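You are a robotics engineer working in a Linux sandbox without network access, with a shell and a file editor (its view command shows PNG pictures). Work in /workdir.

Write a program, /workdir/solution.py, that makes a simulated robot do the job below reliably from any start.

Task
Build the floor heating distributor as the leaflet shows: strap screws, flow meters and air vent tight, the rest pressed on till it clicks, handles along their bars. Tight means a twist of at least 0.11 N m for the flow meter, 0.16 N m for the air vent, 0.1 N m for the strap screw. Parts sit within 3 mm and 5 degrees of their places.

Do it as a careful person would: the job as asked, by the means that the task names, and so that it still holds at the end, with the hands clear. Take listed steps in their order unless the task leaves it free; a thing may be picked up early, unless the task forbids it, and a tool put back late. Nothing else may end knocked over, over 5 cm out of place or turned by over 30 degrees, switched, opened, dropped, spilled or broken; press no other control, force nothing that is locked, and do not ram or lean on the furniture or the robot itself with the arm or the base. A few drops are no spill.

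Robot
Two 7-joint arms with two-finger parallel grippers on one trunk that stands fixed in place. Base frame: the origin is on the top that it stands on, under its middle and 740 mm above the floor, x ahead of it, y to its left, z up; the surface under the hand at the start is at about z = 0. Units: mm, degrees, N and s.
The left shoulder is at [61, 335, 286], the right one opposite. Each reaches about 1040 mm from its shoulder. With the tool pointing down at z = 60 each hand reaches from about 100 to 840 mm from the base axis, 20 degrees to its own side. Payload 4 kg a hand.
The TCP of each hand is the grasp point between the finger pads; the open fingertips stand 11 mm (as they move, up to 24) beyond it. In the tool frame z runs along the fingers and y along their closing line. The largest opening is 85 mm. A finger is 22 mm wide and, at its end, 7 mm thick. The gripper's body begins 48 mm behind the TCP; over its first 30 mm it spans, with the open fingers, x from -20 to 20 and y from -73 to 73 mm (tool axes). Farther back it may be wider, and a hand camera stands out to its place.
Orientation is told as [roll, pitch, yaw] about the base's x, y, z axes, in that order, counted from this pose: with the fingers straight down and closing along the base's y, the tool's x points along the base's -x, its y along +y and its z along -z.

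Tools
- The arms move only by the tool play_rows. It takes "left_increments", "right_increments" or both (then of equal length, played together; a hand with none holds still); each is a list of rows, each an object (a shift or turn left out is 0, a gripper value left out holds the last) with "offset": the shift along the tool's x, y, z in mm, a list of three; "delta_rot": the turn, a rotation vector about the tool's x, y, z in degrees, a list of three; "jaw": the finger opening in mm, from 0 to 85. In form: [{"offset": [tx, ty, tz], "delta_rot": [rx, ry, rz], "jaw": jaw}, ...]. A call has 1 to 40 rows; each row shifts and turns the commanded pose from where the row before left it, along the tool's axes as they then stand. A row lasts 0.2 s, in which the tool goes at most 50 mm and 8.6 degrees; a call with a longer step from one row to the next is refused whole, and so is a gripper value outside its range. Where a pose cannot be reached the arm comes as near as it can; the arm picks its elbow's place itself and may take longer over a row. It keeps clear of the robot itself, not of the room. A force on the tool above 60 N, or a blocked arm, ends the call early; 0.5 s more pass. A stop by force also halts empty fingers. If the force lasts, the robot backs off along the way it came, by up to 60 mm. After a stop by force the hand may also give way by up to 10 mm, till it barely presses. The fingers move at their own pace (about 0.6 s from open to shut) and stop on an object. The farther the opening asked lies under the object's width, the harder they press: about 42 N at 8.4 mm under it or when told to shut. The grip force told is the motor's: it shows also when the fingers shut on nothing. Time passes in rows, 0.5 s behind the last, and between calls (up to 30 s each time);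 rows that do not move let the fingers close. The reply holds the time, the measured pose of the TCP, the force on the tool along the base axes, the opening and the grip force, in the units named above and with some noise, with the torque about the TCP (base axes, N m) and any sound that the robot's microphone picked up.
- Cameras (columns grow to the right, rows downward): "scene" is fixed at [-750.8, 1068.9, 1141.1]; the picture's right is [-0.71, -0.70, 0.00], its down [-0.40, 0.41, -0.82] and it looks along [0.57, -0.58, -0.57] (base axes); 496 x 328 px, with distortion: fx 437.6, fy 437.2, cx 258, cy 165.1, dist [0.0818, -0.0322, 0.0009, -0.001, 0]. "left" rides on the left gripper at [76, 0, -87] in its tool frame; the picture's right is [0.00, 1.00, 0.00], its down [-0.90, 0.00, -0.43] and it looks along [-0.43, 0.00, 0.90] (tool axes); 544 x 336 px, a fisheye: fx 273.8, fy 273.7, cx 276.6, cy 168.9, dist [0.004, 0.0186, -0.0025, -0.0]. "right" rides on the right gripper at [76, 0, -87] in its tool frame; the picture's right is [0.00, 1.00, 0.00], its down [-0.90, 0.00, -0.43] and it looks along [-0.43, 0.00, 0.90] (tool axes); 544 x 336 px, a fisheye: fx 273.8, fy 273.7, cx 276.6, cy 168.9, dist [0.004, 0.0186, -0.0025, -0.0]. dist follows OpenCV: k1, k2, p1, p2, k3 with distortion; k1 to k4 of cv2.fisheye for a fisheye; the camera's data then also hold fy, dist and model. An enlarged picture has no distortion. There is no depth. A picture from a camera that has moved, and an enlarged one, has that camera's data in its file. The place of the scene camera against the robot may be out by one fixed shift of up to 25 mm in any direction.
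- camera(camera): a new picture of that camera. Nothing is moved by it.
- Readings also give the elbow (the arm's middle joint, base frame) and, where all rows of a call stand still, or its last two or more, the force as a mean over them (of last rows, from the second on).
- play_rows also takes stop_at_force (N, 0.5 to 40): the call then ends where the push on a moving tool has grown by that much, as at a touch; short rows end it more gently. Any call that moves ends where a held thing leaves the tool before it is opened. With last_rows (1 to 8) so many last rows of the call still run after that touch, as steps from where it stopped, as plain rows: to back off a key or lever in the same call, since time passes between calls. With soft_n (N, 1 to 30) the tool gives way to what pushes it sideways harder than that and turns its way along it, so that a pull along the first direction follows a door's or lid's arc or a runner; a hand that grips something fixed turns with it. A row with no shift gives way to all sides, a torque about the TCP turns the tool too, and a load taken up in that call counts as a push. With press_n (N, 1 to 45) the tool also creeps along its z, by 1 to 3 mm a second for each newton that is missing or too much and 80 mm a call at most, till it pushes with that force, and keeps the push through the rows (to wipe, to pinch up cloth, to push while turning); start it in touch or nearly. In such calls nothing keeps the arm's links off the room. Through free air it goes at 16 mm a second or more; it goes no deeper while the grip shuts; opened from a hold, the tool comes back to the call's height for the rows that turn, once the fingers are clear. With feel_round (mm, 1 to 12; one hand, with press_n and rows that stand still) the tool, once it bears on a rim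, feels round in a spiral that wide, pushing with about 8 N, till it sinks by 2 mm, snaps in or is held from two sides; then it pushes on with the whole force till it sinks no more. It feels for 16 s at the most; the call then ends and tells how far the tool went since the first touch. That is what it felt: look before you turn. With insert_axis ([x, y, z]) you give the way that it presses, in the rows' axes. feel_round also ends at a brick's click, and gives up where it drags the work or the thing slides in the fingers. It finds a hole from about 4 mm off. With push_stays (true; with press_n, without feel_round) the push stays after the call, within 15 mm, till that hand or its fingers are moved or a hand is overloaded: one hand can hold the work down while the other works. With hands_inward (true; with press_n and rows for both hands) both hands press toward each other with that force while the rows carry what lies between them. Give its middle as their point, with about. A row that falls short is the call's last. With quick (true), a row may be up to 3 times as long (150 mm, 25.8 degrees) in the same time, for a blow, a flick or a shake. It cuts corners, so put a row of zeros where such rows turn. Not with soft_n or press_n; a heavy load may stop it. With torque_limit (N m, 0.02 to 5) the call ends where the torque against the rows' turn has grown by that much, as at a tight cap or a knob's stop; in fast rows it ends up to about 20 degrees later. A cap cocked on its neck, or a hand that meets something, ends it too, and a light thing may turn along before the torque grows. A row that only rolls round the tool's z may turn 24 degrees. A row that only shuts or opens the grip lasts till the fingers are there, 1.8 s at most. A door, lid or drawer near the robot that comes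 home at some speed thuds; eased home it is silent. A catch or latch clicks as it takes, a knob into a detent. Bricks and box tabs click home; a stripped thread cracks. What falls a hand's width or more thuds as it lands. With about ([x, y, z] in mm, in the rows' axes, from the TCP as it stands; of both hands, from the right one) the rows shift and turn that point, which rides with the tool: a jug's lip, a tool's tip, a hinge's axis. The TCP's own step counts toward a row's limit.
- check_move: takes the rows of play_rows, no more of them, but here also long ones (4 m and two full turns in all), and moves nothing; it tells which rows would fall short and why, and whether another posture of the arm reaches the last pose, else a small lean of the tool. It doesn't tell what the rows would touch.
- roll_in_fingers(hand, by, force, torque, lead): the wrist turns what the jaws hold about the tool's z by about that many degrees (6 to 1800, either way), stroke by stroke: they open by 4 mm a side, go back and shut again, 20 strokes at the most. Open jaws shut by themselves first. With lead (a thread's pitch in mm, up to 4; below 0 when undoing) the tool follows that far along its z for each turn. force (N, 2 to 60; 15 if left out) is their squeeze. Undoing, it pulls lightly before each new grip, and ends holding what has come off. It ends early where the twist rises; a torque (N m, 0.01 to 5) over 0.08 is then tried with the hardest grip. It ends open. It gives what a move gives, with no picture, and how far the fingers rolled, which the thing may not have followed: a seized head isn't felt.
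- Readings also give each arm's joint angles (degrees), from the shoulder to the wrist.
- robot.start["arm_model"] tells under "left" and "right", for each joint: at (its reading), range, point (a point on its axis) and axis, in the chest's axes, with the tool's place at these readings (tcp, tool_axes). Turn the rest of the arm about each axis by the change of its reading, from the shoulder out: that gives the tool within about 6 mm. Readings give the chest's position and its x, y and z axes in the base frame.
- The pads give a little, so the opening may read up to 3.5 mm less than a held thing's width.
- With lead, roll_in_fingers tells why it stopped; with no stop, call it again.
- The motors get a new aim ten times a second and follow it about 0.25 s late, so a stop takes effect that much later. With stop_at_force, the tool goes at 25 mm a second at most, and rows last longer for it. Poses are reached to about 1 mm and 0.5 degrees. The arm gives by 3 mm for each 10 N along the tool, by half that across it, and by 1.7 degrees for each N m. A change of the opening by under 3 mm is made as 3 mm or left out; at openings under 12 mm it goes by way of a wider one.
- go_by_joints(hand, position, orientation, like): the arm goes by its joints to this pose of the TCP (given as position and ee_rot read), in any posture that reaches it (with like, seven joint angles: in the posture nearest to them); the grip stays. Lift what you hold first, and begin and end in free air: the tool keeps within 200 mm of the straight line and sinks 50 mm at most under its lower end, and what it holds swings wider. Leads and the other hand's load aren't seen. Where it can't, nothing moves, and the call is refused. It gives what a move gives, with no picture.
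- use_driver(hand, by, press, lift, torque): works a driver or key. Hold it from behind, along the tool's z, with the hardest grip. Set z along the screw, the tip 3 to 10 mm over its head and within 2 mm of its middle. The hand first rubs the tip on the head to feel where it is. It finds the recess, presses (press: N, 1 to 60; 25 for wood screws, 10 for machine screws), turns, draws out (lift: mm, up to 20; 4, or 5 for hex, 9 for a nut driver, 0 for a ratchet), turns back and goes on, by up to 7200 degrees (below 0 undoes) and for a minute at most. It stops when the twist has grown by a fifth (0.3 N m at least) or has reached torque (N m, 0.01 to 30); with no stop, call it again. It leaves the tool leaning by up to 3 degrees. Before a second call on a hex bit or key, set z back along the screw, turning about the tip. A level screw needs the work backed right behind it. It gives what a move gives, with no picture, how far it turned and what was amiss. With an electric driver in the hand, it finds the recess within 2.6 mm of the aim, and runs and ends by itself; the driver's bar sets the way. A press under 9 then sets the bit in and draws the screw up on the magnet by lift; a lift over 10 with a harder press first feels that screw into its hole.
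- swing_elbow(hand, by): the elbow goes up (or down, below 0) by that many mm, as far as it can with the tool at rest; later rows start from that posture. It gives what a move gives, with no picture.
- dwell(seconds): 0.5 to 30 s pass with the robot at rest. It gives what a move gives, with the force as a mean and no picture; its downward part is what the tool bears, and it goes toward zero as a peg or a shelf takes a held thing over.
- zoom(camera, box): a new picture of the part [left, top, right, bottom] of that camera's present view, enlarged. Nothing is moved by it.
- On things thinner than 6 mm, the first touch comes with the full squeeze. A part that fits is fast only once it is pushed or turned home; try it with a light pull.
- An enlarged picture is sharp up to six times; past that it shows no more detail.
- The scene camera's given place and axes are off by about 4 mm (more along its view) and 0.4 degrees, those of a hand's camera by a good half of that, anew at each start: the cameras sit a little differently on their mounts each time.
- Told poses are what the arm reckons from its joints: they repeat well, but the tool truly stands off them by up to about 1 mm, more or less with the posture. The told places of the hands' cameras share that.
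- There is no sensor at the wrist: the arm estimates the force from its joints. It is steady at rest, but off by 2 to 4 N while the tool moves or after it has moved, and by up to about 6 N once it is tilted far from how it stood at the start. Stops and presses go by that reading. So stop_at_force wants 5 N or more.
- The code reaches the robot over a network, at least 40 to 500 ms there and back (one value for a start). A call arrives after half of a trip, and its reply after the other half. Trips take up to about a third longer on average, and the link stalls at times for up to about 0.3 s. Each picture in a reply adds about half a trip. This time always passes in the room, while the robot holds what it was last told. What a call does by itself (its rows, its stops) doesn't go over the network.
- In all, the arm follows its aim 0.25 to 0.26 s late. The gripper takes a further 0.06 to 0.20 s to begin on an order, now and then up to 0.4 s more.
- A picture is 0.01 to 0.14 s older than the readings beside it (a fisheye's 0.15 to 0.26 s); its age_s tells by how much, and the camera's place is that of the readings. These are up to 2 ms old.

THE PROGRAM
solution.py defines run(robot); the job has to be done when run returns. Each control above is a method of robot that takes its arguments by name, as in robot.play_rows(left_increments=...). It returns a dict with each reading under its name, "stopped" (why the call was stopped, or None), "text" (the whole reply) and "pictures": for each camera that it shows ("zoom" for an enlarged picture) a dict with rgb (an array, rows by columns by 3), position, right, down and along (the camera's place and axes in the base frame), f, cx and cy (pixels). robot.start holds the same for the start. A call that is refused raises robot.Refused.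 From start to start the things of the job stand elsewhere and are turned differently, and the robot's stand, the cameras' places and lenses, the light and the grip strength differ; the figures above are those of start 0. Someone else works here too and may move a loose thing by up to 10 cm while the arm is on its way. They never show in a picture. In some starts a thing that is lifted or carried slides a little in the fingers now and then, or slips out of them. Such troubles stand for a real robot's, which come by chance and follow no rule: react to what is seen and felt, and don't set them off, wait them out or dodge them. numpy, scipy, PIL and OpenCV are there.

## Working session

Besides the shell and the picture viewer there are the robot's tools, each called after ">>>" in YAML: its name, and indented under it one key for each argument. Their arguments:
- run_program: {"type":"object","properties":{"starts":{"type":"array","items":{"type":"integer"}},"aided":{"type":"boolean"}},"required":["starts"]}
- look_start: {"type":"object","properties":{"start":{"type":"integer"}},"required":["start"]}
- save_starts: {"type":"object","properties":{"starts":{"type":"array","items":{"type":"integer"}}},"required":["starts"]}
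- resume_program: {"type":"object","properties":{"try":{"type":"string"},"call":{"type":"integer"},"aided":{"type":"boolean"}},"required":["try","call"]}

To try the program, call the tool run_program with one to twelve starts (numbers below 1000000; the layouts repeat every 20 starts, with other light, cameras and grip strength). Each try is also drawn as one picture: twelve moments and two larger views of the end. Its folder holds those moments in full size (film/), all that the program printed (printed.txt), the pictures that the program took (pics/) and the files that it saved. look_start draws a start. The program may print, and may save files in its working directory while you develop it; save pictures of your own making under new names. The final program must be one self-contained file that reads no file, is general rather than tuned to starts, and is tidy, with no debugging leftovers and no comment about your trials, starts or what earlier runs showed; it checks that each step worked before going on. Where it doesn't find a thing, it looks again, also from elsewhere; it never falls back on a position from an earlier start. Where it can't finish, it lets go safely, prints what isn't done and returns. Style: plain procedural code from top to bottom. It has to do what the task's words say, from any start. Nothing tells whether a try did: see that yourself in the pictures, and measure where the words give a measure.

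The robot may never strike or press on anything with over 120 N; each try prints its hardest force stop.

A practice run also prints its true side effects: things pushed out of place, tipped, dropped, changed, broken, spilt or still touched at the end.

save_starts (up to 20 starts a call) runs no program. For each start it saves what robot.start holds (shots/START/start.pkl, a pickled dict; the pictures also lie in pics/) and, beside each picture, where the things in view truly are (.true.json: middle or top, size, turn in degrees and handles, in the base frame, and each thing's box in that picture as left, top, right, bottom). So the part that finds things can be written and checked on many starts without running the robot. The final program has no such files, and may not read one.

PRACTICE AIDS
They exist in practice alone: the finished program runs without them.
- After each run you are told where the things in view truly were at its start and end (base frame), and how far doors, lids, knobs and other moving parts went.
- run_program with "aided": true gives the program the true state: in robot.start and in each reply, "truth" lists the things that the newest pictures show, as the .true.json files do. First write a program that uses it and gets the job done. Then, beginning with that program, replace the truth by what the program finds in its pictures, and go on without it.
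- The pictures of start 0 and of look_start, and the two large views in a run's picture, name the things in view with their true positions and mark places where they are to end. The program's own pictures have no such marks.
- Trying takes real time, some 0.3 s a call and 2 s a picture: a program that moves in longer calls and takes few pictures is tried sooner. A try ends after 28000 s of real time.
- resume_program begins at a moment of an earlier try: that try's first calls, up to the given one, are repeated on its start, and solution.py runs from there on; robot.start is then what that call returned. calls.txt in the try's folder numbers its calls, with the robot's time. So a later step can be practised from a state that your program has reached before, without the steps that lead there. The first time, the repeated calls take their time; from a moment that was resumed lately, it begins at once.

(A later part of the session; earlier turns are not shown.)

```bash
cd /workdir && cat src/h_handle.py
```

```text
# ---------------------------------------------------------------- picking up, handing over and putting down

def holder(part):
    return next((hand for hand in HANDS if STATE['held'][hand] is part), None)


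def held_pose(hand):
    """Brings the pose of what a hand holds up to date."""
    part = STATE['held'][hand]
    part['pose'] = tool_of(hand) @ part['grasp']
    return part['pose']


def frame_size(part):
    return min(LENGTHS[part['kind']] * 1.15 + 50, 380)


def come_over(hand, low):
    """Travels to a pose straight above a low one, in a posture that can go down to it."""
    way = way_out(airspace(), low, load_skin(hand))
    posture = descent(hand, way)
    if posture is None:
        raise Trouble(f'the {hand} hand cannot reach there')
    travel(hand, way[-1], posture)
    for pose in way[-2:0:-1]:
        move(hand, pose, 10)


def feel_way(hand, goal, force=6, gentle=14):
    """Goes straight to a pose, slowly at the end, and stops at a touch; returns how far it stayed off."""
    way = STATE['aim'][hand][:3, 3] - goal[:3, 3]
    poses, near = [goal], STATE['aim'][hand]
    if np.linalg.norm(way) > gentle:
        near = shift(*unit(way) * gentle) @ goal
        poses = between(STATE['aim'][hand], near, 5) + between(near, goal, 2.01) + poses
    else:
        poses = between(near, goal, 2.01) + poses
    play(hand, poses, stop_at_force=force)
    return (tool_of(hand)[:3, 3] - goal[:3, 3]) @ unit(way)


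def grips(hand, width):
    return max(width - 4.5, 1.5) < opening_of(hand) < width + 3.5


def take(hand, part, width, rough=False):
    """Shuts the fingers on a part that lies between them."""
    set_jaws(hand, 0)
    width = min(opening_of(hand), width) if rough else width
    log('  grip', hand, opening_of(hand), 'of', width, quiet=True)  #dev
    if not grips(hand, width):
        opened = opening_of(hand)
        set_jaws(hand, max(opened, width) + 12)
        raise Trouble(f'the fingers shut to {opened:.0f} mm on the {part["kind"]}')
    STATE['held'] = {other: part if other == hand else None for other in HANDS}
    part.update(grasp=inverse(tool_of(hand)) @ part['pose'], width=width, rough=rough, troubles=0)


def let_go(hand, more=10):
    part = STATE['held'][hand]
    held_pose(hand)
    set_jaws(hand, part['width'] + more)
    STATE['held'][hand] = None


def inspect(hand, part):
    """Close views of a loose part, to which it is fitted: one, or two from other sides once there has been trouble."""
    size, turns = frame_size(part), TURNS + 70 * STATE['troubles']
    set_jaws(hand, 85)
    sides = [((0, 15, -15, 30), turns), ((30, -30, 15, -15), turns + 100)][:1 + bool(STATE['troubles'])]
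    views = [view for side in sides if (view := look_at(hand, middle_of(part), size, 170 + 0.6 * size, *side))]
    if views and measure(part, views) < 0.42:
        forget(part)
        raise Trouble(f'the {part["kind"]} is not where it was')
    return views


def hover(hand, part, pinch):
    """Brings the open fingers close over a part, and returns a view of it from there."""
    set_jaws(hand, pinch['opening'])
    come_over(hand, pinch['tool'])
    above = max(12 - gap(widened(height_map([part]), 30), apply(pinch['tool'], load_skin(hand))), 20)
    low = shift(z=above) @ pinch['tool']
    if tool_of(hand)[2, 3] > low[2, 3] + 25 and feel_way(hand, low, 8, 0) > 5:
        raise Trouble(f'something is in the way to the {part["kind"]}')
    rest(hand, 1)
    return snap(hand, middle_of(part), frame_size(part))


def like_pinch(part, plan):
    """The pinch that stands for a planned one after the part has been measured anew."""
    options = [option for option in pinch_options(part, standing(but=part)) if option['number'] == plan['number']]
    pinch = min(options, key=lambda option: miss(option['tool'], plan['tool']) + option['cost'] / 10, default=None)
    if pinch is None or miss(pinch['tool'], plan['tool']) > 12:
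        part['tried'].pop()
        raise Trouble(f'the {part["kind"]} lies otherwise than thought')
    return pinch


def feel_height(hand, part, pinch, views):
    """Touches a long part with the shut fingers, since pictures tell its height poorly."""
    tool = shift(z=-gap(height_map([part]), apply(pinch['tool'], gripper_skin(0)))) @ pinch['tool']
    clear = shift(z=max(tool_of(hand)[2, 3] - tool[2, 3], 14)) @ tool
    move(hand, clear, jaw=0)
    higher = feel_way(hand, shift(z=-13) @ tool, 5, 22) - 13
    move(hand, clear)
    log('  height', part['kind'], round(higher, 1), quiet=True)  #dev
    if part['kind'] == 'strap' and part['pose'][2, 2] > 0.9 and -12 < higher < -8.5 and middle_of(part)[2] < 14:
        part['pose'] = settled({**part, 'pose': part['pose'] @ shift(z=14.9) @ turn(Y, 180)})
    if higher < -8.5:
        raise Trouble(f'the {part["kind"]} was not felt')
    part['pose'] = shift(z=higher) @ part['pose']
    if abs(higher) > 1.5:
        views = [behind(view, standing(but=part)) for view in views]
        part['pose'] = fit(views, SHAPES[part['kind']], part['pose'], (0, 1, 5), (4, 2, 1))[0]


def pick(part, seat):
    """Looks closely at a loose part and picks it up."""
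    plan = plan_pick(part, seat, standing(but=part))
    views = inspect(use(plan['hand'] if plan else nearer_hand(middle_of(part))), part)
    plan = plan_pick(part, seat, standing(but=part))
    if plan is None:
        raise Trouble(f'there is no room to take the {part["kind"]}')
    hand = use(plan['hand'])
    log('pick', part['kind'], hand, middle_of(part).round(), 'cost %.1f' % plan['cost'], 'tilt %.0f' % angle_between(plan['tool'][:3, 2], -Z), plan['leads on'], plan['number'])  #dev
    part.setdefault('tried', []).append((hand, plan['tool']))
    views.append(hover(hand, part, plan))
    if measure(part, views) < 0.33:
        raise Trouble(f'the {part["kind"]} has moved')
    pinch = like_pinch(part, plan)
    if LENGTHS[part['kind']] > 100 and pinch['direct'] or part['kind'] == 'strap' and part['pose'][2, 2] > 0.9:
        feel_height(hand, part, pinch, views)
        pinch = like_pinch(part, plan)
    move(hand, shift(z=tool_of(hand)[2, 3] - pinch['tool'][2, 3]) @ pinch['tool'], jaw=pinch['opening'], within=1)
    if (left := feel_way(hand, pinch['tool'], 8)) > 2:
        raise Trouble(f'the fingers met something {left:.0f} mm over the {part["kind"]}')
    part['up'] = part['pose'][2, :3].copy()
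    take(hand, part, pinch['width'], pinch['rough'])
    part['grasp'] = centred(pinch['centred'], part['grasp'])
    if 'bar' in part['kind'] and part['width'] < pinch['width'] - 4:
        part['grasp'] = squared(part['grasp'])
    lift(hand)
    part['tried'].pop()


def lift(hand):
    """Lifts a part that has just been pinched, and sets it down again unless it is held well."""
    part, low = STATE['held'][hand], STATE['aim'][hand]
    lay, stopped = part['pose'], play(hand, between(low, shift(z=20) @ low, 4))['stopped']
    stopped = inject(hand) or stopped  #dev
    if not stopped and (grips(hand, part['width']) if part['rough'] else check_hold(hand)):
        return
    if still_holds(hand):
        feel_way(hand, low, 5)
        let_go(hand)
    STATE['held'][hand], part['pose'] = None, lay
    raise Trouble(f'the {part["kind"]} has slipped')


def still_holds(hand):
    """Whether anything is left between the fingers when they shut again."""
    rest(hand, 4, jaw=0)
    return opening_of(hand) > max(0.2 * STATE['held'][hand]['width'], 1.5)


def centred(planned, found):
    """The fingers bring a part to their middle and in line; along the pads it stays as it was found."""
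    return shift(*(found - planned)[:3, 3] * [1, 0, 1]) @ planned


def squared(grasp):
    """A bar that is pinched by two edges turns till its faces lie on the pads."""
    across = grasp[1, :3]
    return grasp @ tipped(max((Y, -Y, Z, -Z), key=lambda face: face @ across), across)


def see_hold(hand, camera):
    """A picture of what a hand holds, taken by either hand's camera."""
    part = STATE['held'][hand]
    held_pose(hand)
    return between_fingers(snap(camera, middle_of(part), frame_size(part)))


def check_hold(hand):
    """Measures how a hand holds its part; returns whether it is seen to be held much as it was."""
    part = STATE['held'][hand]
    rest(hand, 1)
    if not grips(hand, part['width']):
        return False
    view, shape, tool = see_hold(hand, hand), SHAPES[part['kind']], tool_of(hand)
    keep_case('h', [view], part, hand=hand)  #dev
    seen, edges = fit([view], shape, part['pose'], (0, 1, 2, 4), (4, 2, 1), tool, spread=(2, 3))
    motion = [seen @ inverse(part['pose'])]
    moved = np.abs(edge_slopes(view, edge_search(view, shape, part['pose'], 1, 100), motion)).max(initial=0)
    log('  hold', part['kind'], 'moved %.1f edges %.2f' % (moved, edges), 'w', opening_of(hand), change_of(part, seen, tool), off_truth(part)); draw('h_' + part['kind'], view, [part])  #dev
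    if moved > 2.5 or edges < (0.3 if 'bar' in part['kind'] else 0.45):
        return remeasure_hold(hand, view)
    part['grasp'] = inverse(tool) @ fit([view], shape, part['pose'], (0, 1, 2), (2, 1), spread=(1.5, 3))[0]
    return True


def measure_hold(hand, views):
    """Finds how a part lies between the pads from views by both cameras; returns whether it is still held well."""
    part, tool = STATE['held'][hand], tool_of(hand)
    keep_case('s', views, part, hand=hand)  #dev
    free = range(5) if part['kind'] == 'screw' and part['width'] > 8 else (0, 1, 2, 4)
    pinch = shift(z=fingertip(part['width']) - 7)
    slides = ((0, 0, 0), (6, 0, 0), (-6, 0, 0), (0, 0, 12), (0, 0, -12), (0, 6, 0), (0, -6, 0), (0, 14, 0), (0, 24, 0))
    guesses = [tool @ twisted(pinch, [x, 0, z, 0, tilt, 0]) @ part['grasp'] for x, z, tilt in slides]
    fits = [fit(views, SHAPES[part['kind']], guess, free, (5, 3, 2, 1), tool, spread=(3, 6)) for guess in guesses]
    pose, edges = max(fits, key=lambda fitted: fitted[1] + 0.04 * (fitted is fits[0]))
    log('  both', part['kind'], change_of(part, pose, tool), round(edges, 2), round(fits[0][1], 2), len(views), off_truth({**part, 'pose': pose})); [draw('s_' + part['kind'], v, [{**part, 'pose': pose}]) for v in views]  #dev
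    slid = miss(inverse(pose) @ tool @ pinch, inverse(part['grasp']) @ pinch)
    if edges > 0.28:
        part.update(pose=pose, grasp=inverse(tool) @ pose)
    return edges > 0.28 and slid < 8 and grips(hand, part['width'])


def remeasure_hold(hand, view):
    """Measures a hold with the other hand's camera as a second eye."""
    part = STATE['held'][hand]
    side = look_at(OTHER[hand], middle_of(part), frame_size(part) + 20, 280, (55, -55, 40, -40), TURNS[:5])
    well = measure_hold(hand, [view] + ([between_fingers(side)] if side else []))
    park(OTHER[hand])
    return well


def give_up_hold(part):
    """A part that has slid is laid down, to be taken anew."""
    part['rough'] = True
    raise Trouble(f'the {part["kind"]} has slid in the fingers')


def hand_over(giver, plan):
    """Passes a part to the other hand, which takes it along its axis."""
    taker, part, hold = OTHER[giver], STATE['held'][giver], plan['hold']
    tool, giver_posture, taker_posture = plan['meeting']
    park(taker)
    travel(giver, tool, giver_posture)
    set_jaws(taker, plan['width'] + 12)
    travel(taker, held_pose(giver) @ hold @ shift(z=-130), taker_posture)
    move(taker, part['pose'] @ hold @ shift(z=-42))
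    rest(taker, 1)
    if not (measure_hold(giver, [see_hold(giver, camera) for camera in HANDS])
            and grippers_clear(part['width'], plan['width'], part['grasp'] @ hold)):
        give_up_hold(part)
    move(taker, part['pose'] @ hold @ shift(z=-42), within=1)
    if feel_way(taker, part['pose'] @ hold, 7, 8) > 2:
        raise Trouble(f'the {taker} hand met something at the handover')
    giver_width = part['width']
    take(taker, part, plan['width'])
    part.update(grasp=centred(inverse(hold), part['grasp']), up=Z)
    set_jaws(giver, giver_width + 12)
    move(giver, STATE['aim'][giver] @ shift(z=-50), 25, jaw=giver_width + 12)
    set_jaws(giver, 85)
    well = measure_hold(taker, [see_hold(taker, camera) for camera in HANDS])
    move(giver, STATE['aim'][giver] @ shift(z=-80), 25)
    park(giver)
    if not well:
        give_up_hold(part)


def put_aside(hand):
    """Lays what a hand holds on a free spot."""
    tool = plan_spot(use(hand), STATE['held'][hand])
    log('aside', STATE['held'][hand]['kind'], tool[:3, 3].round())  #dev
    come_over(hand, tool)
    feel_way(hand, shift(z=-0.5) @ tool, 5)
    part = STATE['held'][hand]
    let_go(hand)
    part['pose'] = settled(part)
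    back_out(hand, airspace())


def recover():
    """After a trouble: notes what has been lost, and gets the hands up and apart."""
    for hand in HANDS:
        part = STATE['held'][hand]
        if part and still_holds(hand):
            part['troubles'] += 1
            if not grips(hand, part['width']):
                part.update(width=opening_of(hand), rough=True)
        elif part:
            held_pose(hand)
            STATE['held'][hand] = None
            forget(part)
    if ball_gap(*(skeleton(hand, joints_of(hand)) for hand in HANDS)) < 30:
        for hand in HANDS:
            if not STATE['held'][hand]:
                move(hand, STATE['aim'][hand] @ shift(z=-130), 25)
    for hand in HANDS:
        back_out(hand, airspace())
```

```bash
cd /workdir && cat src/i_fit.py src/z_run.py devlog.py
```

```text
# ---------------------------------------------------------------- fitting a part

# How far above its final place a part comes to rest before it is pressed or screwed home, and from how far above
# that it cannot miss its seat any more.
SEATING = {'flow bar': (0, 4), 'return bar': (0, 4), 'strap': (0, 1.1), 'screw': (6.2, 6.5), 'flow meter': (5.8, 1.8),
           'lock ring': (2, 2), 'actuator': (1.2, 2), 'thermometer': (5.6, 1.8), 'air vent': (5.6, 1.8), 'cap': (1.8, 2.5),
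           'red handle': (1.5, 3.5), 'blue handle': (1.5, 3.5)}
TIGHT = {'screw': 0.1, 'flow meter': 0.11, 'air vent': 0.16}
UNLATCHED = ('flow bar', 'return bar', 'strap')


def leaflet_seats(plate):
    """The leaflet's steps in their order: each part's kind, the seat of what carries it, and its pose on that."""
    def seats(kind, hosts, poses):
        return [{'kind': kind, 'host': host, 'local': pose} for host in hosts for pose in poses]

    base = [{'part': plate}]
    flow = seats('flow bar', base, [shift(52, 0, 59.5) @ turn(Z, -90)])
    back = seats('return bar', base, [shift(-52, 0, 59.5) @ turn(Z, -90)])
    straps = seats('strap', base, [shift(0, y, 64.9) @ turn(Z, 90) for y in (-92, 92)])
    meters = seats('flow meter', flow, [shift(x, 0, 16.3) for x in (-50, 0, 50)])
    vent = seats('air vent', flow, [shift(128, 0, 16.1)])
    bars = sorted(flow + back, key=lambda seat: min(
        [abs(middle_of(bar)[1] - plate['pose'][1, 3]) for bar in things_of(seat['kind'])], default=999))
    return (bars + straps + seats('screw', straps, [shift(z=-1.4)]) + meters + seats('lock ring', meters, [shift(z=12.5)])
            + seats('actuator', back, [shift(x, 0, 16.1) for x in (-50, 0, 50)])
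            + seats('thermometer', back, [shift(128, 0, 15.3)]) + vent + seats('cap', vent, [shift(z=47)])
            + seats('blue handle', back, [shift(-142, 0, 25)]) + seats('red handle', flow, [shift(-142, 0, 25)]))


def press(hand, force, aside=np.zeros(3), **options):
    """Pushes straight down for a while, shifting aside or feeling round if told to; returns the tool's height."""
    shares = np.zeros(4) if options else np.minimum(np.arange(1, 15) / 6, 1)
    reply = play(hand, [STATE['aim'][hand] @ shift(*aside * share) for share in shares], press_n=force,
                 insert_axis=(-tool_of(hand)[2, :3]).tolist(), **options)
    tool = tool_of(hand)
    for _ in range(5):
        STATE['aim'][hand] = shift(z=-0.3 * max(reply[hand + '_ft_force'][2] - 3, 0)) @ tool
        reply = play(hand, [tool] * 2)
        if reply[hand + '_ft_force'][2] < 8:
            break
    return tool[2, 3]


def look_at_seat(hand, seat):
    """From just above a seat, measures where the thing that carries it is."""
    host, part = seat['host']['part'], STATE['held'][hand]
    held_pose(hand)
    spots = [[x, 0, 0] for x in (-92, 92)] if 'bar' in part['kind'] else [[0, 0, 10]]
    views = [behind(snap(hand, apply(place_of(seat), spot), 190 if host['kind'] == 'plate' else 120),
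                    standing(but=host) + [part]) for spot in spots]
    keep_case('t', views, host, hand=hand)  #dev
    pose, edges = fit(views, SHAPES[host['kind']], host['pose'], (0, 1), (2.5, 1.5, 1), count=1200)
    log('  host', host['kind'], (pose - host['pose'])[:2, 3].round(1), round(edges, 2), quiet=True); draw('t_' + part['kind'], views[0], [part, {**host, 'pose': pose}])  #dev
    if edges > 0.25 and miss(pose, host['pose']) < 4:
        host['pose'] = pose


def hook_on(hand, place, side):
    """Hooks a strap's nearer leg over one bar and swings the other down; returns the pose that it is to end in."""
    grasp = STATE['held'][hand]['grasp']
    near = np.sign(apply(inverse(grasp), 20 * Z)[1])
    outward, toe = np.sign(side @ place[:3, 0]), shift(y=near * 69.7)

    def tool(out, along, up, tilt):
        return place @ shift(outward * out, near * along, up) @ toe @ turn(X, -near * tilt) @ inverse(grasp @ toe)

    move(hand, tool(1.6, 3.5, 16, 5), within=0.8)
    if feel_way(hand, tool(1.6, 3.5, 3, 5), 5) > 3:
        raise Trouble('the strap did not go onto its seat')
    play(hand, between(STATE['aim'][hand], tool(1.6, -3.5, 3, 5), 0.7), stop_at_force=6)
    along = near * apply(inverse(place) @ held_pose(hand), toe[:3, 3])[1] - 69.7
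    log('  hook', round(along, 1), STATE['reading'][hand + '_ft_force'], (inverse(place) @ held_pose(hand) @ toe)[:3, 3].round(1))  #dev
    along = float(np.clip(along, -3, 1.5))
    play(hand, [tool(0.9, along + 0.1, 3, tilt) for tilt in (5, 4, 3, 2)] + [tool(0.3, along + 0.3, 3, tilt) for tilt in (1, 0)])
    return tool(0.1, along + 0.7, 0, 0)


def set_on(hand, seat, spin):
    """Lowers the held part onto its seat, feeling for it where need be; a push fit is pushed in at once."""
    part = STATE['held'][hand]
    kind, (proud, engaged) = part['kind'], SEATING[part['kind']]
    come_over(use(hand), shift(z=proud) @ place_of(seat) @ turn(Z, spin) @ inverse(part['grasp']))
    planned = part['grasp']
    if not check_hold(hand):
        give_up_hold(part)
    if miss(planned, part['grasp']) > 2.5 and plan_seating(hand, part, seat) != spin:
        return
    look_at_seat(hand, seat)
    goal = shift(z=proud) @ place_of(seat) @ turn(Z, spin) @ inverse(part['grasp'])
    if kind == 'strap':
        goal = hook_on(hand, place_of(seat) @ turn(Z, spin), (place_of(seat) - seat['host']['part']['pose'])[:3, 3])
    else:
        above = 8 - gap(widened(height_map(standing()), 4), apply(goal, load_skin(hand)))
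        move(hand, shift(z=max(above, 0)) @ goal, within=0.8)
    snaps = STATE['snaps']
    left = feel_way(hand, shift(z=-3) @ goal, 5, 18) - 3
    log('  down', kind, (tool_of(hand) - goal)[:3, 3].round(1))  #dev
    if left > engaged:
        left = press(hand, 10 if kind in UNLATCHED else 7, feel_round=2 if kind == 'strap' else 4) - goal[2, 3]
        log('  felt', kind, (tool_of(hand) - goal)[:3, 3].round(1))  #dev
    if left > engaged and 'bar' in kind:
        left = press(hand, 10, aside=apply(inverse(tool_of(hand)), goal[:3, 3]) * Y) - goal[2, 3]
        log('  centred', kind, (tool_of(hand) - goal)[:3, 3].round(1))  #dev
    if left > engaged + 1.2 or not grips(hand, part['width']):
        back_out(hand, airspace())
        if not (grips(hand, part['width']) and remeasure_hold(hand, see_hold(hand, hand))):
            give_up_hold(part)
        raise Trouble(f'the {kind} did not go onto its seat')
    if kind not in TIGHT and kind not in UNLATCHED:
        press(hand, 28)
        log('  pushed', kind, (tool_of(hand) - goal)[:3, 3].round(1))  #dev
    let_go(hand, 8)
    part.update(seat=seat, pose=place_of(seat) @ turn(Z, spin))
    seat.update(part=part, hand=hand, tool=goal, snaps=snaps)


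def upright_tool(hand, seat):
    """The tool pointing down along the seat's axis, turned as it is, with its middle on the seat."""
    return frame(place_of(seat)[:3, 3], -place_of(seat)[:3, 2], tool_of(hand)[:3, 1])


def touch_top(hand, seat, force=0):
    """Feels the top of a seated part with the fingertips, and may press it; returns how far it stands proud."""
    part, tool = seat['part'], upright_tool(hand, seat)
    opening = 21 if part['kind'] == 'lock ring' else 0
    tool = shift(z=-gap(height_map([part]), apply(tool, gripper_skin(opening)))) @ tool
    clear = shift(z=SEATING[part['kind']][0] + 7) @ tool
    move(hand, shift(z=clear[2, 3] - tool_of(hand)[2, 3]) @ STATE['aim'][hand])
    move(hand, clear, jaw=opening)
    set_jaws(hand, opening)
    proud = feel_way(hand, shift(z=-4) @ tool, 5, 20) - 4
    if force and proud > -3:
        proud = press(hand, force) - tool[2, 3]
    move(hand, clear)
    log('  top', part['kind'], round(proud, 1), 'force', force, 'snapped', STATE['snaps'] > seat['snaps'], quiet=True)  #dev
    return proud


def press_home(hand, seat):
    """Presses a part from above unless it has clicked already; returns whether its height is right."""
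    for attempt in range(3):
        pushed = seat['kind'] in UNLATCHED or STATE['snaps'] == seat['snaps'] or attempt
        home = -3.5 < touch_top(hand, seat, 45 if pushed else 0) < 1.4
        if home and (seat['kind'] in UNLATCHED or STATE['snaps'] > seat['snaps']):
            break
    return home


def roll_tight(hand, torque):
    """Rolls what is between the fingers till the twist stops it twice running; returns whether it does."""
    stopped = False
    for _ in range(12):
        reply = call('roll_in_fingers', hand=hand, by=200 if stopped else 1800, force=30, lead=0.05, torque=torque)
        STATE['aim'][hand] = tool_of(hand)
        again, stopped = stopped, 'torque asked for' in reply['text'] or 'too hard' in reply['text']
        if again and stopped and (abs(reply.get('fingers rolled', 0)) < 25 or 'too hard' in reply['text']):
            return True
        if 'on nothing' in reply['text']:
            break
    return False


def screw_home(hand, seat):
    """Screws a part in with the fingers; returns whether it is tight, and at its right height."""
    kind = seat['kind']
    point, _, width, depth, _ = PINCHES[kind][0]
    for _ in range(3):
        tool = shift(z=point[2] - depth + fingertip(width) + SEATING[kind][0] / 2) @ upright_tool(hand, seat)
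        set_jaws(hand, width + 8)
        move(hand, tool, 10, within=0.8)
        if kind == 'screw':
            feel_way(hand, shift(z=-4) @ tool, 5)
            move(hand, shift(z=tool_of(hand)[2, 3] + 1 - tool[2, 3]) @ tool, within=0.5)
            log('  floor', (tool_of(hand) - tool)[:3, 3].round(1), quiet=True)  #dev
        tight = roll_tight(hand, 1.5 * TIGHT[kind])
        proud = touch_top(hand, seat)
        if tight and abs(proud) < 1.6:
            return True
        if not -3 < proud < 13:
            break
    return False


# ---------------------------------------------------------------- the job

def loose_parts(*kinds):
    return [thing for thing in standing() if thing['kind'] in (kinds or COUNTS) and not thing.get('seat')]


def distance(a, b):
    """The gap between two things."""
    a, b = (apply(thing['pose'], SKINS[thing['kind']][::4]) for thing in (a, b))
    return cKDTree(a).query(b)[0].min()


def in_the_way(part, seat):
    """A loose part that lies where this one is to go, or that could not be taken any more once it is there."""
    fitted = {'kind': seat['kind'], 'pose': place_of(seat)}
    for other in loose_parts():
        rest_of = [thing for thing in standing(but=other) if thing is not part]
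        apart = distance(other, fitted)
        if other is not part and (apart < 15 or apart < 90 and not plan_pick(other, None, rest_of + [fitted])):
            if plan_pick(other, None, standing(but=other)):
                return other
    return None


def choose(seat):
    """The part to pick up next: one for the seat, or one that has to be moved aside first."""
    kind = seat['kind']
    while STATE['lost']:
        search(*STATE['lost'].pop())
    if not loose_parts(kind):
        search(kind)
    parts = sorted(loose_parts(kind), key=lambda part: np.linalg.norm(middle_of(part) - place_of(seat)[:3, 3]))
    for part in parts:
        if plan_pick(part, None, standing(but=part)):
            return in_the_way(part, seat) or part
    neighbours = sorted(loose_parts(), key=lambda other: distance(other, parts[0]))[1:]
    return next((other for other in neighbours if distance(other, parts[0]) < 60
                 and plan_pick(other, None, standing(but=other))), parts[0])


def make_fast(seat):
    """Screws or presses home the part that has been set on a seat; one that will not go counts as loose again."""
    hand = use(seat['hand'])
    if np.linalg.norm((tool_of(hand) - seat['tool'])[:3, 3]) > 25:
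        come_over(hand, seat['tool'])
    seat['done'] = (screw_home if seat['kind'] in TIGHT else press_home)(hand, seat)
    if not seat['done']:
        seat.pop('part')['seat'] = None
        raise Trouble(f'the {seat["kind"]} is not home')


def advance(seat):
    """Does the next thing that brings a part nearer to being home on this seat."""
    hand = next((hand for hand in HANDS if STATE['held'][hand]), None)
    part = STATE['held'].get(hand)
    if seat.get('part'):
        make_fast(seat)
    elif part is None:
        part = choose(seat)
        pick(part, seat if part['kind'] == seat['kind'] else None)
    elif part['kind'] != seat['kind'] or part['rough'] or part['troubles'] > 2:
        put_aside(hand)
    elif (spin := plan_seating(hand, part, seat)) is not None:
        set_on(hand, seat, spin)
    elif (plan := plan_handover(hand, part, seat)):
        hand_over(hand, plan)
    else:
        put_aside(hand)


def install(seat):
    """Fits one part, starting over from where things stand after each trouble."""
    STATE['troubles'] = 0
    for _ in range(60):
        try:
            advance(seat)
        except Trouble as trouble:
            print(f'{trouble}; trying again')
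            log('trouble', trouble, quiet=True)  #dev
            STATE['troubles'] += 6 if 'was found' in str(trouble) else 1
            if STATE['troubles'] > 16:
                raise
            recover()
        if seat.get('done'):
            seat.pop('maps', None)
            log('done', seat['kind'], quiet=True)  #dev
            return
    raise Trouble(f'the {seat["kind"]} could not be brought to its seat')


def finish():
    """Lays down whatever is still held, and takes the hands away."""
    for step in [recover] + [functools.partial(action, hand) for action in (put_down_if_held, park) for hand in HANDS]:
        try:
            step()
        except Trouble as trouble:
            print(trouble)


def put_down_if_held(hand):
    if STATE['held'][hand]:
        put_aside(hand)


def run(robot):
    seats = []
    try:
        wake(robot)
        seats = leaflet_seats(survey())
        for seat in seats:
            install(seat)
    except Trouble as trouble:
        print(f'stopping, since {trouble}')
    finish()
    left = [seat['kind'] for seat in seats if not seat.get('done')] if seats else ['everything']
    print('not done: ' + ', '.join(left) if left else 'the distributor is built')
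    log('end')  #dev


import pickle, time, os
_N = [0, 0]
_LOG = open('log.txt', 'a') if __name__ != '__main__' else None
def log(*a, quiet=False):
    line = '%.0f #%d ' % (STATE['reading']['time'], _N[0]) + ' '.join(str(x.tolist() if isinstance(x, np.ndarray) else x) for x in a)
    if a[0] == 'end': line += ' cpu %.0f' % time.process_time()
    if _LOG: _LOG.write(line + '\n'); _LOG.flush()
    else: print(line)
def log_call(control, arguments, reply):
    _N[0] += 1
    extra = [l for l in reply['text'].splitlines() if not l.startswith(('time', 'left_', 'right_', 'chest')) and 'joints allow' not in l]
    extra = [l.replace('the force on the tool changed by as much as was asked', 'touch').split('; the commanded pose')[0] for l in extra]
    if control == 'roll_in_fingers' and 'fingers rolled' not in reply: log('KEYS', list(reply))
    if control != 'zoom' and (extra or reply['stopped']): log('    >', control, {k: v for k, v in arguments.items() if 'incr' not in k and k not in ('like', 'insert_axis')}, ' | '.join(extra)[:300])
def keep_views(name, views):
    if KEEP: pickle.dump([{**{k: v for k, v in w.items() if k not in ('maps', 'free')}, 'free': np.packbits(w['free'] > 0.5)} for w in views if w], open(name + '.pkl', 'wb'))
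def draw(name, view, items):
    im = view['rgb'][:, :, ::-1].copy()
    for t in items:
        eye = apply(inverse(t['pose']), view['pose'][:3, 3]); sc = view['f'] / np.linalg.norm(eye)
        P, _ = outline(SHAPES[t['kind']], eye, 3 / sc)
        u = project(view, apply(t['pose'], P)).round().astype(int); u = u[((u >= 0) & (u < im.shape[1::-1])).all(1)]
        im[u[:, 1], u[:, 0]] = (0, 255, 0)
    _N[1] += 1
    cv2.imwrite('d%04d_%03d_%s.jpg' % (_N[0], _N[1], name.replace(' ', '_')), im, [1, 92])
def packed(w):
    return {**{k: v for k, v in w.items() if k not in ('maps', 'free', 'screens', 'rgb')}, 'free': np.packbits(w['free'] > 0.5), 'jpg': cv2.imencode('.jpg', w['rgb'], [1, 98, cv2.IMWRITE_JPEG_SAMPLING_FACTOR, cv2.IMWRITE_JPEG_SAMPLING_FACTOR_444])[1]}
def plain(t): return {k: v for k, v in t.items() if k in ('kind', 'pose', 'grasp', 'width')}
def keep_case(name, views, part, **more):
    if KEEP: pickle.dump({'views': [packed(w) for w in views], 'part': plain(part), 'others': [plain(t) for t in standing(but=part)], 'tools': {h: tool_of(h) for h in HANDS}, **more}, open('c%04d_%s_%s.pkl' % (_N[0], name, part['kind'].replace(' ', '_')), 'wb'))
NAMES = {'bracket strap': 'strap', 'valve actuator': 'actuator', 'red valve handle': 'red handle', 'blue valve handle': 'blue handle', 'strap screw': 'screw'}
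def off_truth(part):
    mid = apply(part['pose'], [-9.3, 0, -3]) if 'bar' in part['kind'] else middle_of(part)
    tr = STATE['reading'].get('truth') or []; tr = tr.get('things', []) if isinstance(tr, dict) else tr
    ts = [t for t in tr if NAMES.get(t['name'], t['name']) == part['kind']]
    if not ts: return ''
    t = min(ts, key=lambda t: np.linalg.norm(mid - t['centre']))
    if np.linalg.norm(mid - t['centre']) > 60: return ''
    return 'ERR %s tilt %.0f/%d' % ((mid - t['centre']).round().astype(int).tolist(), angle_between(part['pose'][:3, 2], Z), t['tilt'])
def change_of(part, pose, tool):
    return str((inverse(tool)[:3, :3] @ apply(pose - part['pose'], MIDDLES[part['kind']])).round(1).tolist()) + str(rotvec(inverse(tool) @ pose @ inverse(part['pose']) @ tool).round(1).tolist())
KEEP = True
def inject(hand): return None
```

```bash
cd /workdir && cat src/e2_find.py src/f_survey.py
```

```text
# ---------------------------------------------------------------- finding things in pictures

COLOURS = ('red', 'brass', 'blue', 'steel', 'white', 'black', 'dull', 'ground', 'plate', 'wood', 'straight', 'slanted')


def above(values, level, width):
    return np.clip(0.5 + (values - level) / width, 0, 1)


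def wood_colour(planes, free):
    """The colour of the table's wood all over a picture, carried across whatever else is in it."""
    small, free = planes[::8, ::8], free[::8, ::8] > 0
    warm = free & (np.abs(small[..., 1:] - [0.17, 0.29]) < [0.14, 0.11]).all(2)
    overall = np.median(small[warm], axis=0) if warm.sum() > 300 else [np.median(small[..., 0]), 0.19, 0.29]
    wood = overall = np.float32(overall) + np.zeros_like(small)
    for _ in range(3):
        weight = (free * np.exp(-(((small - wood) / np.float32([0.6, 0.05, 0.06])) ** 2).sum(2)))[..., None]
        wood = cv2.GaussianBlur(weight * small + 0.02 * overall, (0, 0), 6)
        wood /= cv2.GaussianBlur(weight + 0.02, (0, 0), 6)[..., None]
    return cv2.resize(wood, planes.shape[1::-1])


def colour_maps(view):
    """At half size, from 0 to 255: how well each pixel agrees with each colour, and how edges run on the table."""
    if 'maps' not in view:
        planes = colour_planes(view['rgb'])
        light, reddish, yellowish = cv2.split(planes - wood_colour(planes, view['free']))
        red, brass = above(reddish, 0.22, 0.15), above(yellowish, 0.13, 0.12)
        blue = above(-yellowish, 0.35, 0.1) * above(-reddish, 0.12, 0.08)
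        pale = above(-reddish, 0.06, 0.06) * above(-yellowish, 0.08, 0.08) * (1 - blue)
        ground = 1 - np.maximum.reduce([red, brass, blue, pale])
        gx, gy = gradients(view)
        edges = ((gx - 1j * gy) ** 2).sum(2) / ((gx * gx + gy * gy).sum(2) + 0.025 ** 2)
        edges *= np.exp(2j * np.radians(heading(view['pose'][:3, 0])))
        maps = [red, brass, blue, pale, pale * above(light, 0, 0.4), pale * above(-light, 0.1, 0.4),
                pale * above(-light, -0.12, 0.25), ground, ground * above(-yellowish, 0.09, 0.08),
                ground * above(yellowish, -0.09, 0.08), 0.5 + edges.real / 2, 0.5 + edges.imag / 2]
        view['maps'] = np.dstack([cv2.pyrDown(np.uint8(255 * image)) for image in maps])
    return view['maps']


def colour_weights(shape, which, seen):
    """For an image of piece numbers: how much each pixel counts toward each colour; small patches count more."""
    colours = np.array([p['colour'] for p in shape] + ['any'])[which]
    masks = {colour: (colours == colour) & seen for colour in set(colours[seen]) - {'any'}}
    total = sum(np.sqrt(mask.sum()) for mask in masks.values())
    weights = {colour: 0.7 * mask / np.sqrt(mask.sum()) / total for colour, mask in masks.items()}
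    rim = (cv2.dilate(np.uint8(which >= 0), np.ones((5, 5), np.uint8)) > 0) & (which < 0) & seen
    return {COLOURS.index(colour): w for colour, w in {**weights, 'ground': 0.3 * rim / max(rim.sum(), 1)}.items()}


def colour_score(view, kind, pose):
    """How well a picture's colours agree with a thing at this pose, and the share of it that is in view."""
    pixels = project(view, apply(pose, corners_of(SHAPES[kind])))
    pitch = max(np.sqrt(cv2.contourArea(cv2.convexHull(np.float32(pixels))) / 350), 1)
    grid = np.dstack(np.meshgrid(*[np.arange(low - 3 * pitch, high + 3 * pitch, pitch)
                                   for low, high in zip(pixels.min(0), pixels.max(0))]))
    camera = inverse(pose) @ view['pose']
    rays = np.c_[(grid.reshape(-1, 2) - view['centre']) / view['f'], np.ones(grid.size // 2)] @ camera[:3, :3].T
    which = cast(SHAPES[kind], camera[:3, 3], rays)[1].reshape(grid.shape[:2])
    seen, values = sample(view['free'], grid) > 0, sample(colour_maps(view), grid / 2) / 255
    score = sum((weight * values[..., colour]).sum() for colour, weight in colour_weights(SHAPES[kind], which, seen).items())
    return score, (seen & (which >= 0)).sum() / max((which >= 0).sum(), 1)


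@functools.cache
def pattern(kind, number, cell):
    """A resting thing seen from above: its level, and its pixels' weights for the colours and the edge directions."""
    shape, pose = SHAPES[kind], rested(kind, RESTS[kind][number][0])
    half = int(np.linalg.norm(apply(pose, corners_of(shape))[:, :2], axis=1).max() / cell) + 4
    grid = cell * np.dstack(np.meshgrid(*[np.arange(-half, half + 1.0)] * 2)).reshape(-1, 2)
    starts = apply(inverse(pose), np.c_[grid, np.full(len(grid), 300)])
    depth, which = cast(shape, starts, np.tile(-pose[2, :3], (len(grid), 1)))
    weights = colour_weights(shape, which.reshape(2 * half + 1, -1), np.ones((2 * half + 1,) * 2, bool))
    points, way = outline(shape, apply(inverse(pose), [0, 0, 3000]), cell / 2)
    points, way = apply(pose, points), way @ pose[:3, :3].T
    edges = np.zeros((2 * half + 1,) * 2, complex)
    np.add.at(edges, tuple((points[:, 1::-1] / cell + half).round().astype(int).T),
              -(way[:, 0] + 1j * way[:, 1]) ** 2 / len(points))
    return np.median(300 - depth[which >= 0]), weights, edges


def mosaic(views, level, cell):
    """The views' maps laid side by side on a level (rows along y), and the place of the first cell."""
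    spans = [on_plane(view, [[0, 0], [543, 0], [0, 543], [543, 543]], level)[:, :2] for view in views]
    spans = [np.clip([span.min(0), span.max(0)], [-130, -850], [800, 850]) // cell for span in spans]
    first, last = np.min(spans, axis=(0, 1)), np.max(spans, axis=(0, 1))
    total = np.full((*np.int32(last - first)[::-1] + 1, len(COLOURS)), 1e-9, np.float32)
    total[..., :-2], total[..., -2:], weights = 1e-9 * 100, 1e-9 * 128, total[..., :1].copy()
    for view, (low, high) in zip(views, spans):
        x, y = np.meshgrid(*[cell * np.arange(a, b + 1) for a, b in zip(low, high)])
        pixels = np.float32(project(view, np.dstack([x, y, np.full(x.shape, level)])))
        weight = cv2.remap(view['free'], pixels, None, cv2.INTER_NEAREST) * np.exp(-((pixels - 272) ** 2).sum(2) / 1e4)
        blur = int(np.linalg.norm(pixels[0, 0] - pixels[0, min(1, len(x[0]) - 1)]) / 2 + 0.5) | 1
        window = tuple(slice(int(a), int(b) + 1) for a, b in zip(low - first, high - first))[::-1]
        total[window] += weight[..., None] * cv2.remap(cv2.blur(colour_maps(view), (min(blur, 9),) * 2), pixels / 2, None, 1)
        weights[window] += weight[..., None]
    total /= 255 * weights
    total[..., -2:] = 2 * total[..., -2:] - 1
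    return total, first * cell


def on_table(spot, margin=0):
    """Whether a spot is on the top round the plate."""
    return all((np.abs(spot[:2] - apply(plate['pose'], [0, 0, 0])[:2]) < np.array([392, 604]) - margin).all()
               for plate in things_of('plate'))


def ground_at(points):
    """The level of the table, the plate or a cradle's base under each point."""
    levels = np.zeros(len(points))
    for thing in things_of('plate', 'cradle'):
        corner = SHAPES[thing['kind']][0]['corners'].max(0)
        levels[(np.abs(apply(inverse(thing['pose']), points)[:, :2]) < corner[:2] - 1.5).all(1)] = corner[2]
    return levels


def rough_matches(views, kinds, rests):
    """Places and turns on the table at which the kinds' patterns match the views."""
    cell = float(np.interp(min(LENGTHS[kind] for kind in kinds), [20, 60, 200], [1.5, 2.5, 4]).round(1))
    cases = [(kind, number) for kind in kinds for number in range(len(RESTS[kind][:rests]))]
    matches = []
    for level in {round(pattern(*case, cell)[0] / 16) * 16 for case in cases}:
        maps, corner = mosaic(views, level, cell)
        size = [cv2.getOptimalDFTSize(n + int(max(LENGTHS[kind] for kind in kinds) / cell) + 12) for n in maps.shape[:2]]
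        spectrum = functools.cache(lambda colour: scipy.fft.rfft2(maps[..., colour], size))
        for kind, number in cases:
            height, weights, edges = pattern(kind, number, cell)
            if round(height / 16) * 16 != level:
                continue
            turned, period = RESTS[kind][number]
            share = 0.75 if kind == 'block' else 0.3
            best, best_yaw = np.zeros((2, *maps.shape[:2]), np.float32)
            for yaw in np.arange(0, max(period, 1), np.clip(400 * cell / LENGTHS[kind], 5, 20)):
                spin = cv2.getRotationMatrix2D((len(edges) // 2,) * 2, 180 - yaw, 1)
                spun = 1.6 * share * edges * np.exp(2j * np.radians(yaw))
                kernels = {**{colour: (1 - share) * w for colour, w in weights.items()}, -2: spun.real, -1: spun.imag}
                score = scipy.fft.irfft2(sum(spectrum(colour) * scipy.fft.rfft2(cv2.warpAffine(np.float32(k), spin, k.shape), size)
                                             for colour, k in kernels.items()), size)
                score = score[len(edges) // 2:, len(edges) // 2:][:len(best), :best.shape[1]]
                best_yaw[score > best] = yaw
                best = np.maximum(best, score)
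            peaks = np.argwhere((best == cv2.dilate(best, np.ones((7, 7), np.uint8))) & (best > 0.45))
            peaks = [(peak, corner + cell * peak[::-1]) for peak in sorted(peaks, key=lambda p: -best[tuple(p)])[:300]]
            matches += [{'kind': kind, 'rest': number, 'score': best[tuple(peak)],
                         'pose': rested(kind, turn(Z, best_yaw[tuple(peak)]) @ turned, *spot, *ground_at([[*spot, 0]]))}
                        for peak, spot in peaks if on_table(spot)][:12]
    return sorted(matches, key=lambda match: -match['score'])


def footprint(thing):
    return cv2.convexHull(np.float32(apply(thing['pose'], corners_of(SHAPES[thing['kind']]))[:, :2]))


def clash(a, b):
    """Whether two things would take up much the same place."""
    if np.linalg.norm(middle_of(a) - middle_of(b)) > (LENGTHS[a['kind']] + LENGTHS[b['kind']]) / 2:
        return False
    prints = footprint(a), footprint(b)
    return cv2.intersectConvexConvex(*prints)[0] > 0.45 * min(map(cv2.contourArea, prints))


def best_views(views, thing, count):
    """The views that show most of a thing, nearest to their middle."""
    corners = apply(thing['pose'], corners_of(SHAPES[thing['kind']]))
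    merits = [(sample(view['free'], project(view, corners)) > 0).mean()
              - np.linalg.norm(project(view, middle_of(thing)) - 272) / 1500 for view in views]
    return [views[k] for k in np.argsort(merits)[::-1][:count] if merits[k] > max(merits) - 0.3]


def likeness(views, kind, pose, edges):
    """From 0 to 1: how surely the views show this thing at this pose, given the score of its edges."""
    colours, shares = np.transpose([colour_score(view, kind, pose) for view in views])
    return edges ** 0.35 * (colours @ shares) / (shares.sum() + 1e-9) * min(1, shares.max() + 0.3)


def settled(part):
    """The nearest pose in which a part rests on the ground, with one end on the plate if it reaches over that."""
    kind, middle = part['kind'], middle_of(part)
    turned = shift(*-part['pose'][:3, 3]) @ part['pose']
    turned = tipped(turned[:3, :3] @ resting_up(kind, turned[2, :3]), Z) @ turned
    points = apply(turned, SKINS[kind] - MIDDLES[kind])
    across = np.r_[np.linalg.svd(points[:, :2], full_matrices=False)[2][1], 0]
    ground = ground_at(points + middle)
    heights = {lean: (ground - apply(turn(across, lean), points)[:, 2]).max() for lean in np.arange(-10, 10.1, 0.5)}
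    lean = min(heights, key=lambda lean: heights[lean] + 0.02 * abs(lean)) if np.ptp(ground) else 0
    return shift(*middle[:2], heights[lean]) @ turn(across, lean) @ turned @ shift(*-MIDDLES[kind])


def lying(views, kind, pose):
    """The best fit near a pose: flat on the ground, unless a propped pose fits clearly better."""
    shape = SHAPES[kind]
    flat = fit(views, shape, settled({'kind': kind, 'pose': pose}), (0, 1, 5), (5, 3, 2, 1))
    propped = max((fit(views, shape, guess, range(6), (6, 4, 2.5, 1.5, 1)) for guess in (pose, flat[0])),
                  key=lambda fitted: fitted[1])
    ends = MIDDLES[kind] + np.ptp(corners_of(shape), axis=0) / 2 * np.r_[np.eye(3), -np.eye(3)]
    differs = np.abs(apply(propped[0] - flat[0], ends)[:, 2]).max() > 2.5
    log('  flat %.2f propped %.2f' % (flat[1], propped[1]), (apply(propped[0] - flat[0], MIDDLES[kind])).round(1), round(angle_between(propped[0][2, :3], flat[0][2, :3]), 1))  #dev
    return propped if differs and propped[1] > flat[1] + 0.08 else flat


def refined(match, views):
    """A rough match fitted to the edges in the views that show it best."""
    kind, big = match['kind'], LENGTHS[match['kind']] > 100
    views = best_views(views, match, 4 if 'bar' in kind else 2)
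    pose, edges = fit(views[:2], SHAPES[kind], match['pose'], range(6) if 'bar' in kind else (0, 1, 5),
                      (8, 5, 3, 1.5) if big else (4, 2.5, 1.5), count=300 if big else 150)
    if big and kind in COUNTS and edges > 0.3:
        pose, edges = lying(views[:2], kind, pose)
    return {'kind': kind, 'pose': pose, 'score': likeness(views, kind, pose, edges) * 0.93 ** bool(match['rest'])}


def without(view, things):
    """The view with these things masked out, but for the plate's flat and what is of wood."""
    free = view['free'].copy()
    for thing in things:
        for p in SHAPES[thing['kind']]:
            corners = apply(thing['pose'], p['corners'])
            if p['colour'] not in ('plate', 'wood') and apply(inverse(view['pose']), corners)[:, 2].min() > 5:
                hull = cv2.convexHull(project(view, corners).round().astype(np.int32))
                cv2.fillConvexPoly(free, hull, 0)
                cv2.polylines(free, [hull], True, 0, 12 if thing['kind'] == 'leaflet' else 3)
    colour_maps(view)
    return {**view, 'free': free}


def behind(view, things):
    """The view for fitting a thing that these others may hide in part."""
    return {**view, 'screens': [(SHAPES[t['kind']], t['pose']) for t in things
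                                if np.abs(project(view, middle_of(t)) - 272).max() < 900]}


def identify(views, wanted, known=(), rests=None, least=0.45):
    """Up to the wanted number of each kind of thing that the views show besides the known ones."""
    views, found = [without(view, known) for view in views], []
    matches = rough_matches(views, list(wanted), rests)
    for _ in range(sum(wanted.values()) + 8):
        sure = [thing['kind'] for thing in found if thing['score'] > 0.68]
        first = next((m for m in matches if sure.count(m['kind']) < wanted[m['kind']]), None)
        if first is None:
            break
        rivals = [m for m in matches if m['score'] > first['score'] - 0.2 and clash(m, first)]
        tries = rivals[:4] + [{**m, 'pose': shift(*middle_of(m)) @ turn(Z, 180) @ shift(*-middle_of(m)) @ m['pose']}
                              for m in rivals[:2] if RESTS[m['kind']][m['rest']][1] == 360]
        best = max((refined(m, views) for m in tries), key=lambda thing: thing['score'])
        matches = [m for m in matches if not any(m is r for r in rivals) and not (best['score'] > 0.55 and clash(m, best))]
        found.append(best)
    kept = []
    for thing in sorted(found, key=lambda t: -t['score']):
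        if (thing['score'] > least and not any(clash(thing, other) for other in kept)
                and sum(other['kind'] == thing['kind'] for other in kept) < wanted[thing['kind']]):
            kept.append(thing)
    return kept


def calibrate(hand, views, plate):
    """Finds how a camera sits on its mount, and the plate, so that the plate's edges agree in all its views."""
    for reach in (5, 3, 2, 1.2, 0.8):
        for view in views:
            view['pose'] = view['told'] @ STATE['mount'][hand]
        found = [edge_search(view, SHAPES['plate'], plate['pose'], reach, 900) for view in views]
        slides = [twisted(plate['pose'], 0.1 * np.eye(6)[k]) for k in (0, 1, 5)]
        slopes = [10 * edge_slopes(view, f, slides + [twisted(view['pose'], -0.1 * step) for step in np.eye(6)])
                  for view, f in zip(views, found)]
        change = solve_edges(found, slopes, reach, np.r_[0.1, 0.1, 0.1, 1, 1, 1, 20, 20, 20])
        plate['pose'] = plate['pose'] @ shift(*change[:2]) @ turn(Z, change[2])
        STATE['mount'][hand] = STATE['mount'][hand] @ twisted(np.eye(4), change[3:])
    return edge_score(found)


def find_leaflet(views, plate):
    """The leaflet stands somewhere behind the plate and faces it."""
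    views = sorted(views, key=lambda view: np.linalg.norm(view['pose'][:2, 3] - apply(plate, [150, 0, 0])[:2]))[:3]
    fits = [fit(views, SHAPES['leaflet'], plate @ shift(x, y), (0, 1), (16, 8, 3), spread=(20, 10))
            for x in (175, 200, 225) for y in range(-60, 61, 12)]
    return {'kind': 'leaflet', 'pose': max(fits, key=lambda fitted: fitted[1])[0]}


def find_cradles(views, plate):
    """The bars' cradles stand off the two ends of the plate."""
    cradles = [{'kind': 'cradle', 'pose': plate @ shift(35, y)} for y in (-235, 235)]
    for cradle in cradles:
        cradle['pose'] = fit(best_views(views, cradle, 3), SHAPES['cradle'], cradle['pose'], (0, 1), (6, 3, 1.5))[0]
    return cradles


# ---------------------------------------------------------------- getting to know the table

def nearer_hand(point):
    return 'left' if point[1] > 0 else 'right'


def use(hand):
    """Gets the other arm out of the way."""
    park(OTHER[hand])
    return hand


def find_plate():
    views = []
    for (x, y), hand in itertools.product(((330, 110), (250, 330), (450, 330)), HANDS):
        views += filter(None, [look_at(use(hand), np.array([x, SIDE[hand] * y, 10]), 620)])
        found = identify(views, {'plate': 1}, least=0.33) if hand == HANDS[-1] else []
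        for plate in found:
            plate['pose'] = plate['pose'] @ turn(Z, 180 * (plate['pose'][0, 0] < 0))
            return plate
    raise Trouble('the plate was not found')


def calibrate_at(hand, plate):
    """Looks at the brackets from many sides, to learn how the camera sits."""
    views = []
    for side, distance, tilt, aside in ((1, 230, 0, 0), (1, 230, 25, 80), (-1, 260, -20, 60), (0, 450, 0, 120),
                                        (1, 230, 0, 160), (0, 450, 15, -60), (-1, 260, 20, -45), (1, 230, -25, -100)):
        point = apply(plate['pose'], [0, 92 * side * SIDE[hand], 55])
        views += filter(None, [look_at(hand, point, 0.85 * distance, distance, (tilt, 0, 20, -20),
                                       aside + np.array([0, 20, -20, 40, -40]))])
    keep_views('cal_' + hand, views)  #dev
    score = calibrate(hand, views, plate)
    log('cal', hand, len(views), STATE['mount'][hand][:3, 3].round(2), rotvec(STATE['mount'][hand]).round(2), round(score, 2), plate['pose'][:3, 3].round(1))  #dev
    if len(views) < 4 or score < 0.3:
        STATE['mount'][hand] = np.eye(4)


def tour(hand, staggered=False):
    """Close and wide views of a hand's half of the table."""
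    close, wide, back = [], [], 95 * staggered
    for row, y in enumerate(np.array([95, 285, 475, 665]) - back):
        for x in (np.array([60, 250, 440, 630]) + back)[::(-1) ** row]:
            point = np.array([x, SIDE[hand] * y, 10.0])
            if on_table(point, -70) and (view := look_at(hand, point, 270, turns=TURNS + 70 * staggered)):
                close.append(view)
                if 150 < x < 540 and y < 500:
                    wide.append(snap(hand, point, 600))
    return close, wide


def survey():
    """Finds the plate, the parts, and all else that stands on the table."""
    plate = find_plate()
    STATE['things'].append(plate)
    close, wide = [], []
    for hand in HANDS[::-1]:
        calibrate_at(use(hand), plate)
        for views, more in zip((close, wide), tour(hand)):
            views += more
    keep_views('small', close); keep_views('wide', wide)  #dev
    STATE['things'] = [plate, find_leaflet(wide, plate['pose']), *find_cradles(wide, plate['pose'])]
    middling = ('flow meter', 'actuator', 'air vent', 'thermometer', 'red handle', 'blue handle', 'lock ring', 'block')
    for views, kinds, rests, least in ((wide, ('flow bar', 'return bar', 'driver'), 3, 0.45), (close, ('strap',), 1, 0.45),
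                                       (close, middling, 1, 0.42), (close, ('screw', 'cap'), 1, 0.38)):
        STATE['things'] += identify(views, {kind: COUNTS.get(kind, 1) for kind in kinds}, standing(), rests, least)
    log('survey', *[f"{t['kind']}{middle_of(t).round().astype(int).tolist()}{t.get('score', 0):.2f}".replace(' ', '') for t in STATE['things']])  #dev
    return plate


def sweeps(kind, near):
    """Sets of views in which to seek a part: first from two sides round where it was, then of the whole table."""
    if near is not None:
        hand, views = nearer_hand(near), []
        for each, aside in ((hand, 0), (hand, 100), (OTHER[hand], 0)):
            if len(views) < 2:
                turns = TURNS + aside + 70 * STATE['troubles']
                views += filter(None, [look_at(use(each), near, 260 + LENGTHS[kind], 450, turns=turns)])
        yield views
    for staggered, hand in itertools.product((True, False), HANDS if near is None or near[1] > 0 else HANDS[::-1]):
        close, wide = tour(use(hand), staggered)
        yield wide if LENGTHS[kind] > 200 else close


def search(kind, near=None):
    """Finds one more part of a kind; a place where a close look has not borne it out counts less."""
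    def merit(thing):
        return thing['score'] - 0.12 * sum(other == kind and np.linalg.norm((middle_of(thing) - place)[:2]) < 12
                                           for other, place in STATE['misses'])

    found = []
    for views in filter(None, sweeps(kind, near)):
        found += identify(views, {kind: 2}, standing(), least=0.42)
        keep_case('f', views, {'kind': kind, 'pose': shift(*(near if near is not None else Z))}) if len(views) < 3 else 0  #dev
        log('  sweep', kind, len(views), *[f"{middle_of(t).round().tolist()}{t['score']:.2f}" for t in found])  #dev
        if max(map(merit, found), default=0) > 0.48:
            break
    if not found:
        raise Trouble(f'no {kind} was found')
    STATE['things'].append(max(found, key=merit))
    log('found', kind, middle_of(STATE['things'][-1]).round(), STATE['things'][-1]['pose'][2, :3].round(1), off_truth(STATE['things'][-1]))  #dev


def forget(part):
    """Takes a part off the map, to be sought where it was last."""
    STATE['things'] = [thing for thing in STATE['things'] if thing is not part]
    STATE['lost'].append((part['kind'], middle_of(part) * [1, 1, 0]))
    STATE['misses'].append(STATE['lost'][-1])


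def measure(part, views):
    """Fits a loose part to close views; says how surely the newest one that has it in sight shows it there."""
    kind, shape = part['kind'], SHAPES[part['kind']]
    keep_case('m', views, part)  #dev
    views = [behind(view, standing(but=part)) for view in views]
    pose, edges = fit(views, shape, part['pose'], (0, 1, 5), (5, 3, 2, 1))
    if len(views) > 1:
        pose, edges = lying(views, kind, pose)
    part['pose'] = pose
    sure = likeness([view for view in views if colour_score(view, kind, pose)[1] > 0.4][-1:] or views, kind, pose, edges)
    log('  measure', kind, middle_of(part).round(1), round(sure, 2), round(edges, 2), off_truth(part)); draw('m_' + kind, views[-1], [part])  #dev
    return sure
```

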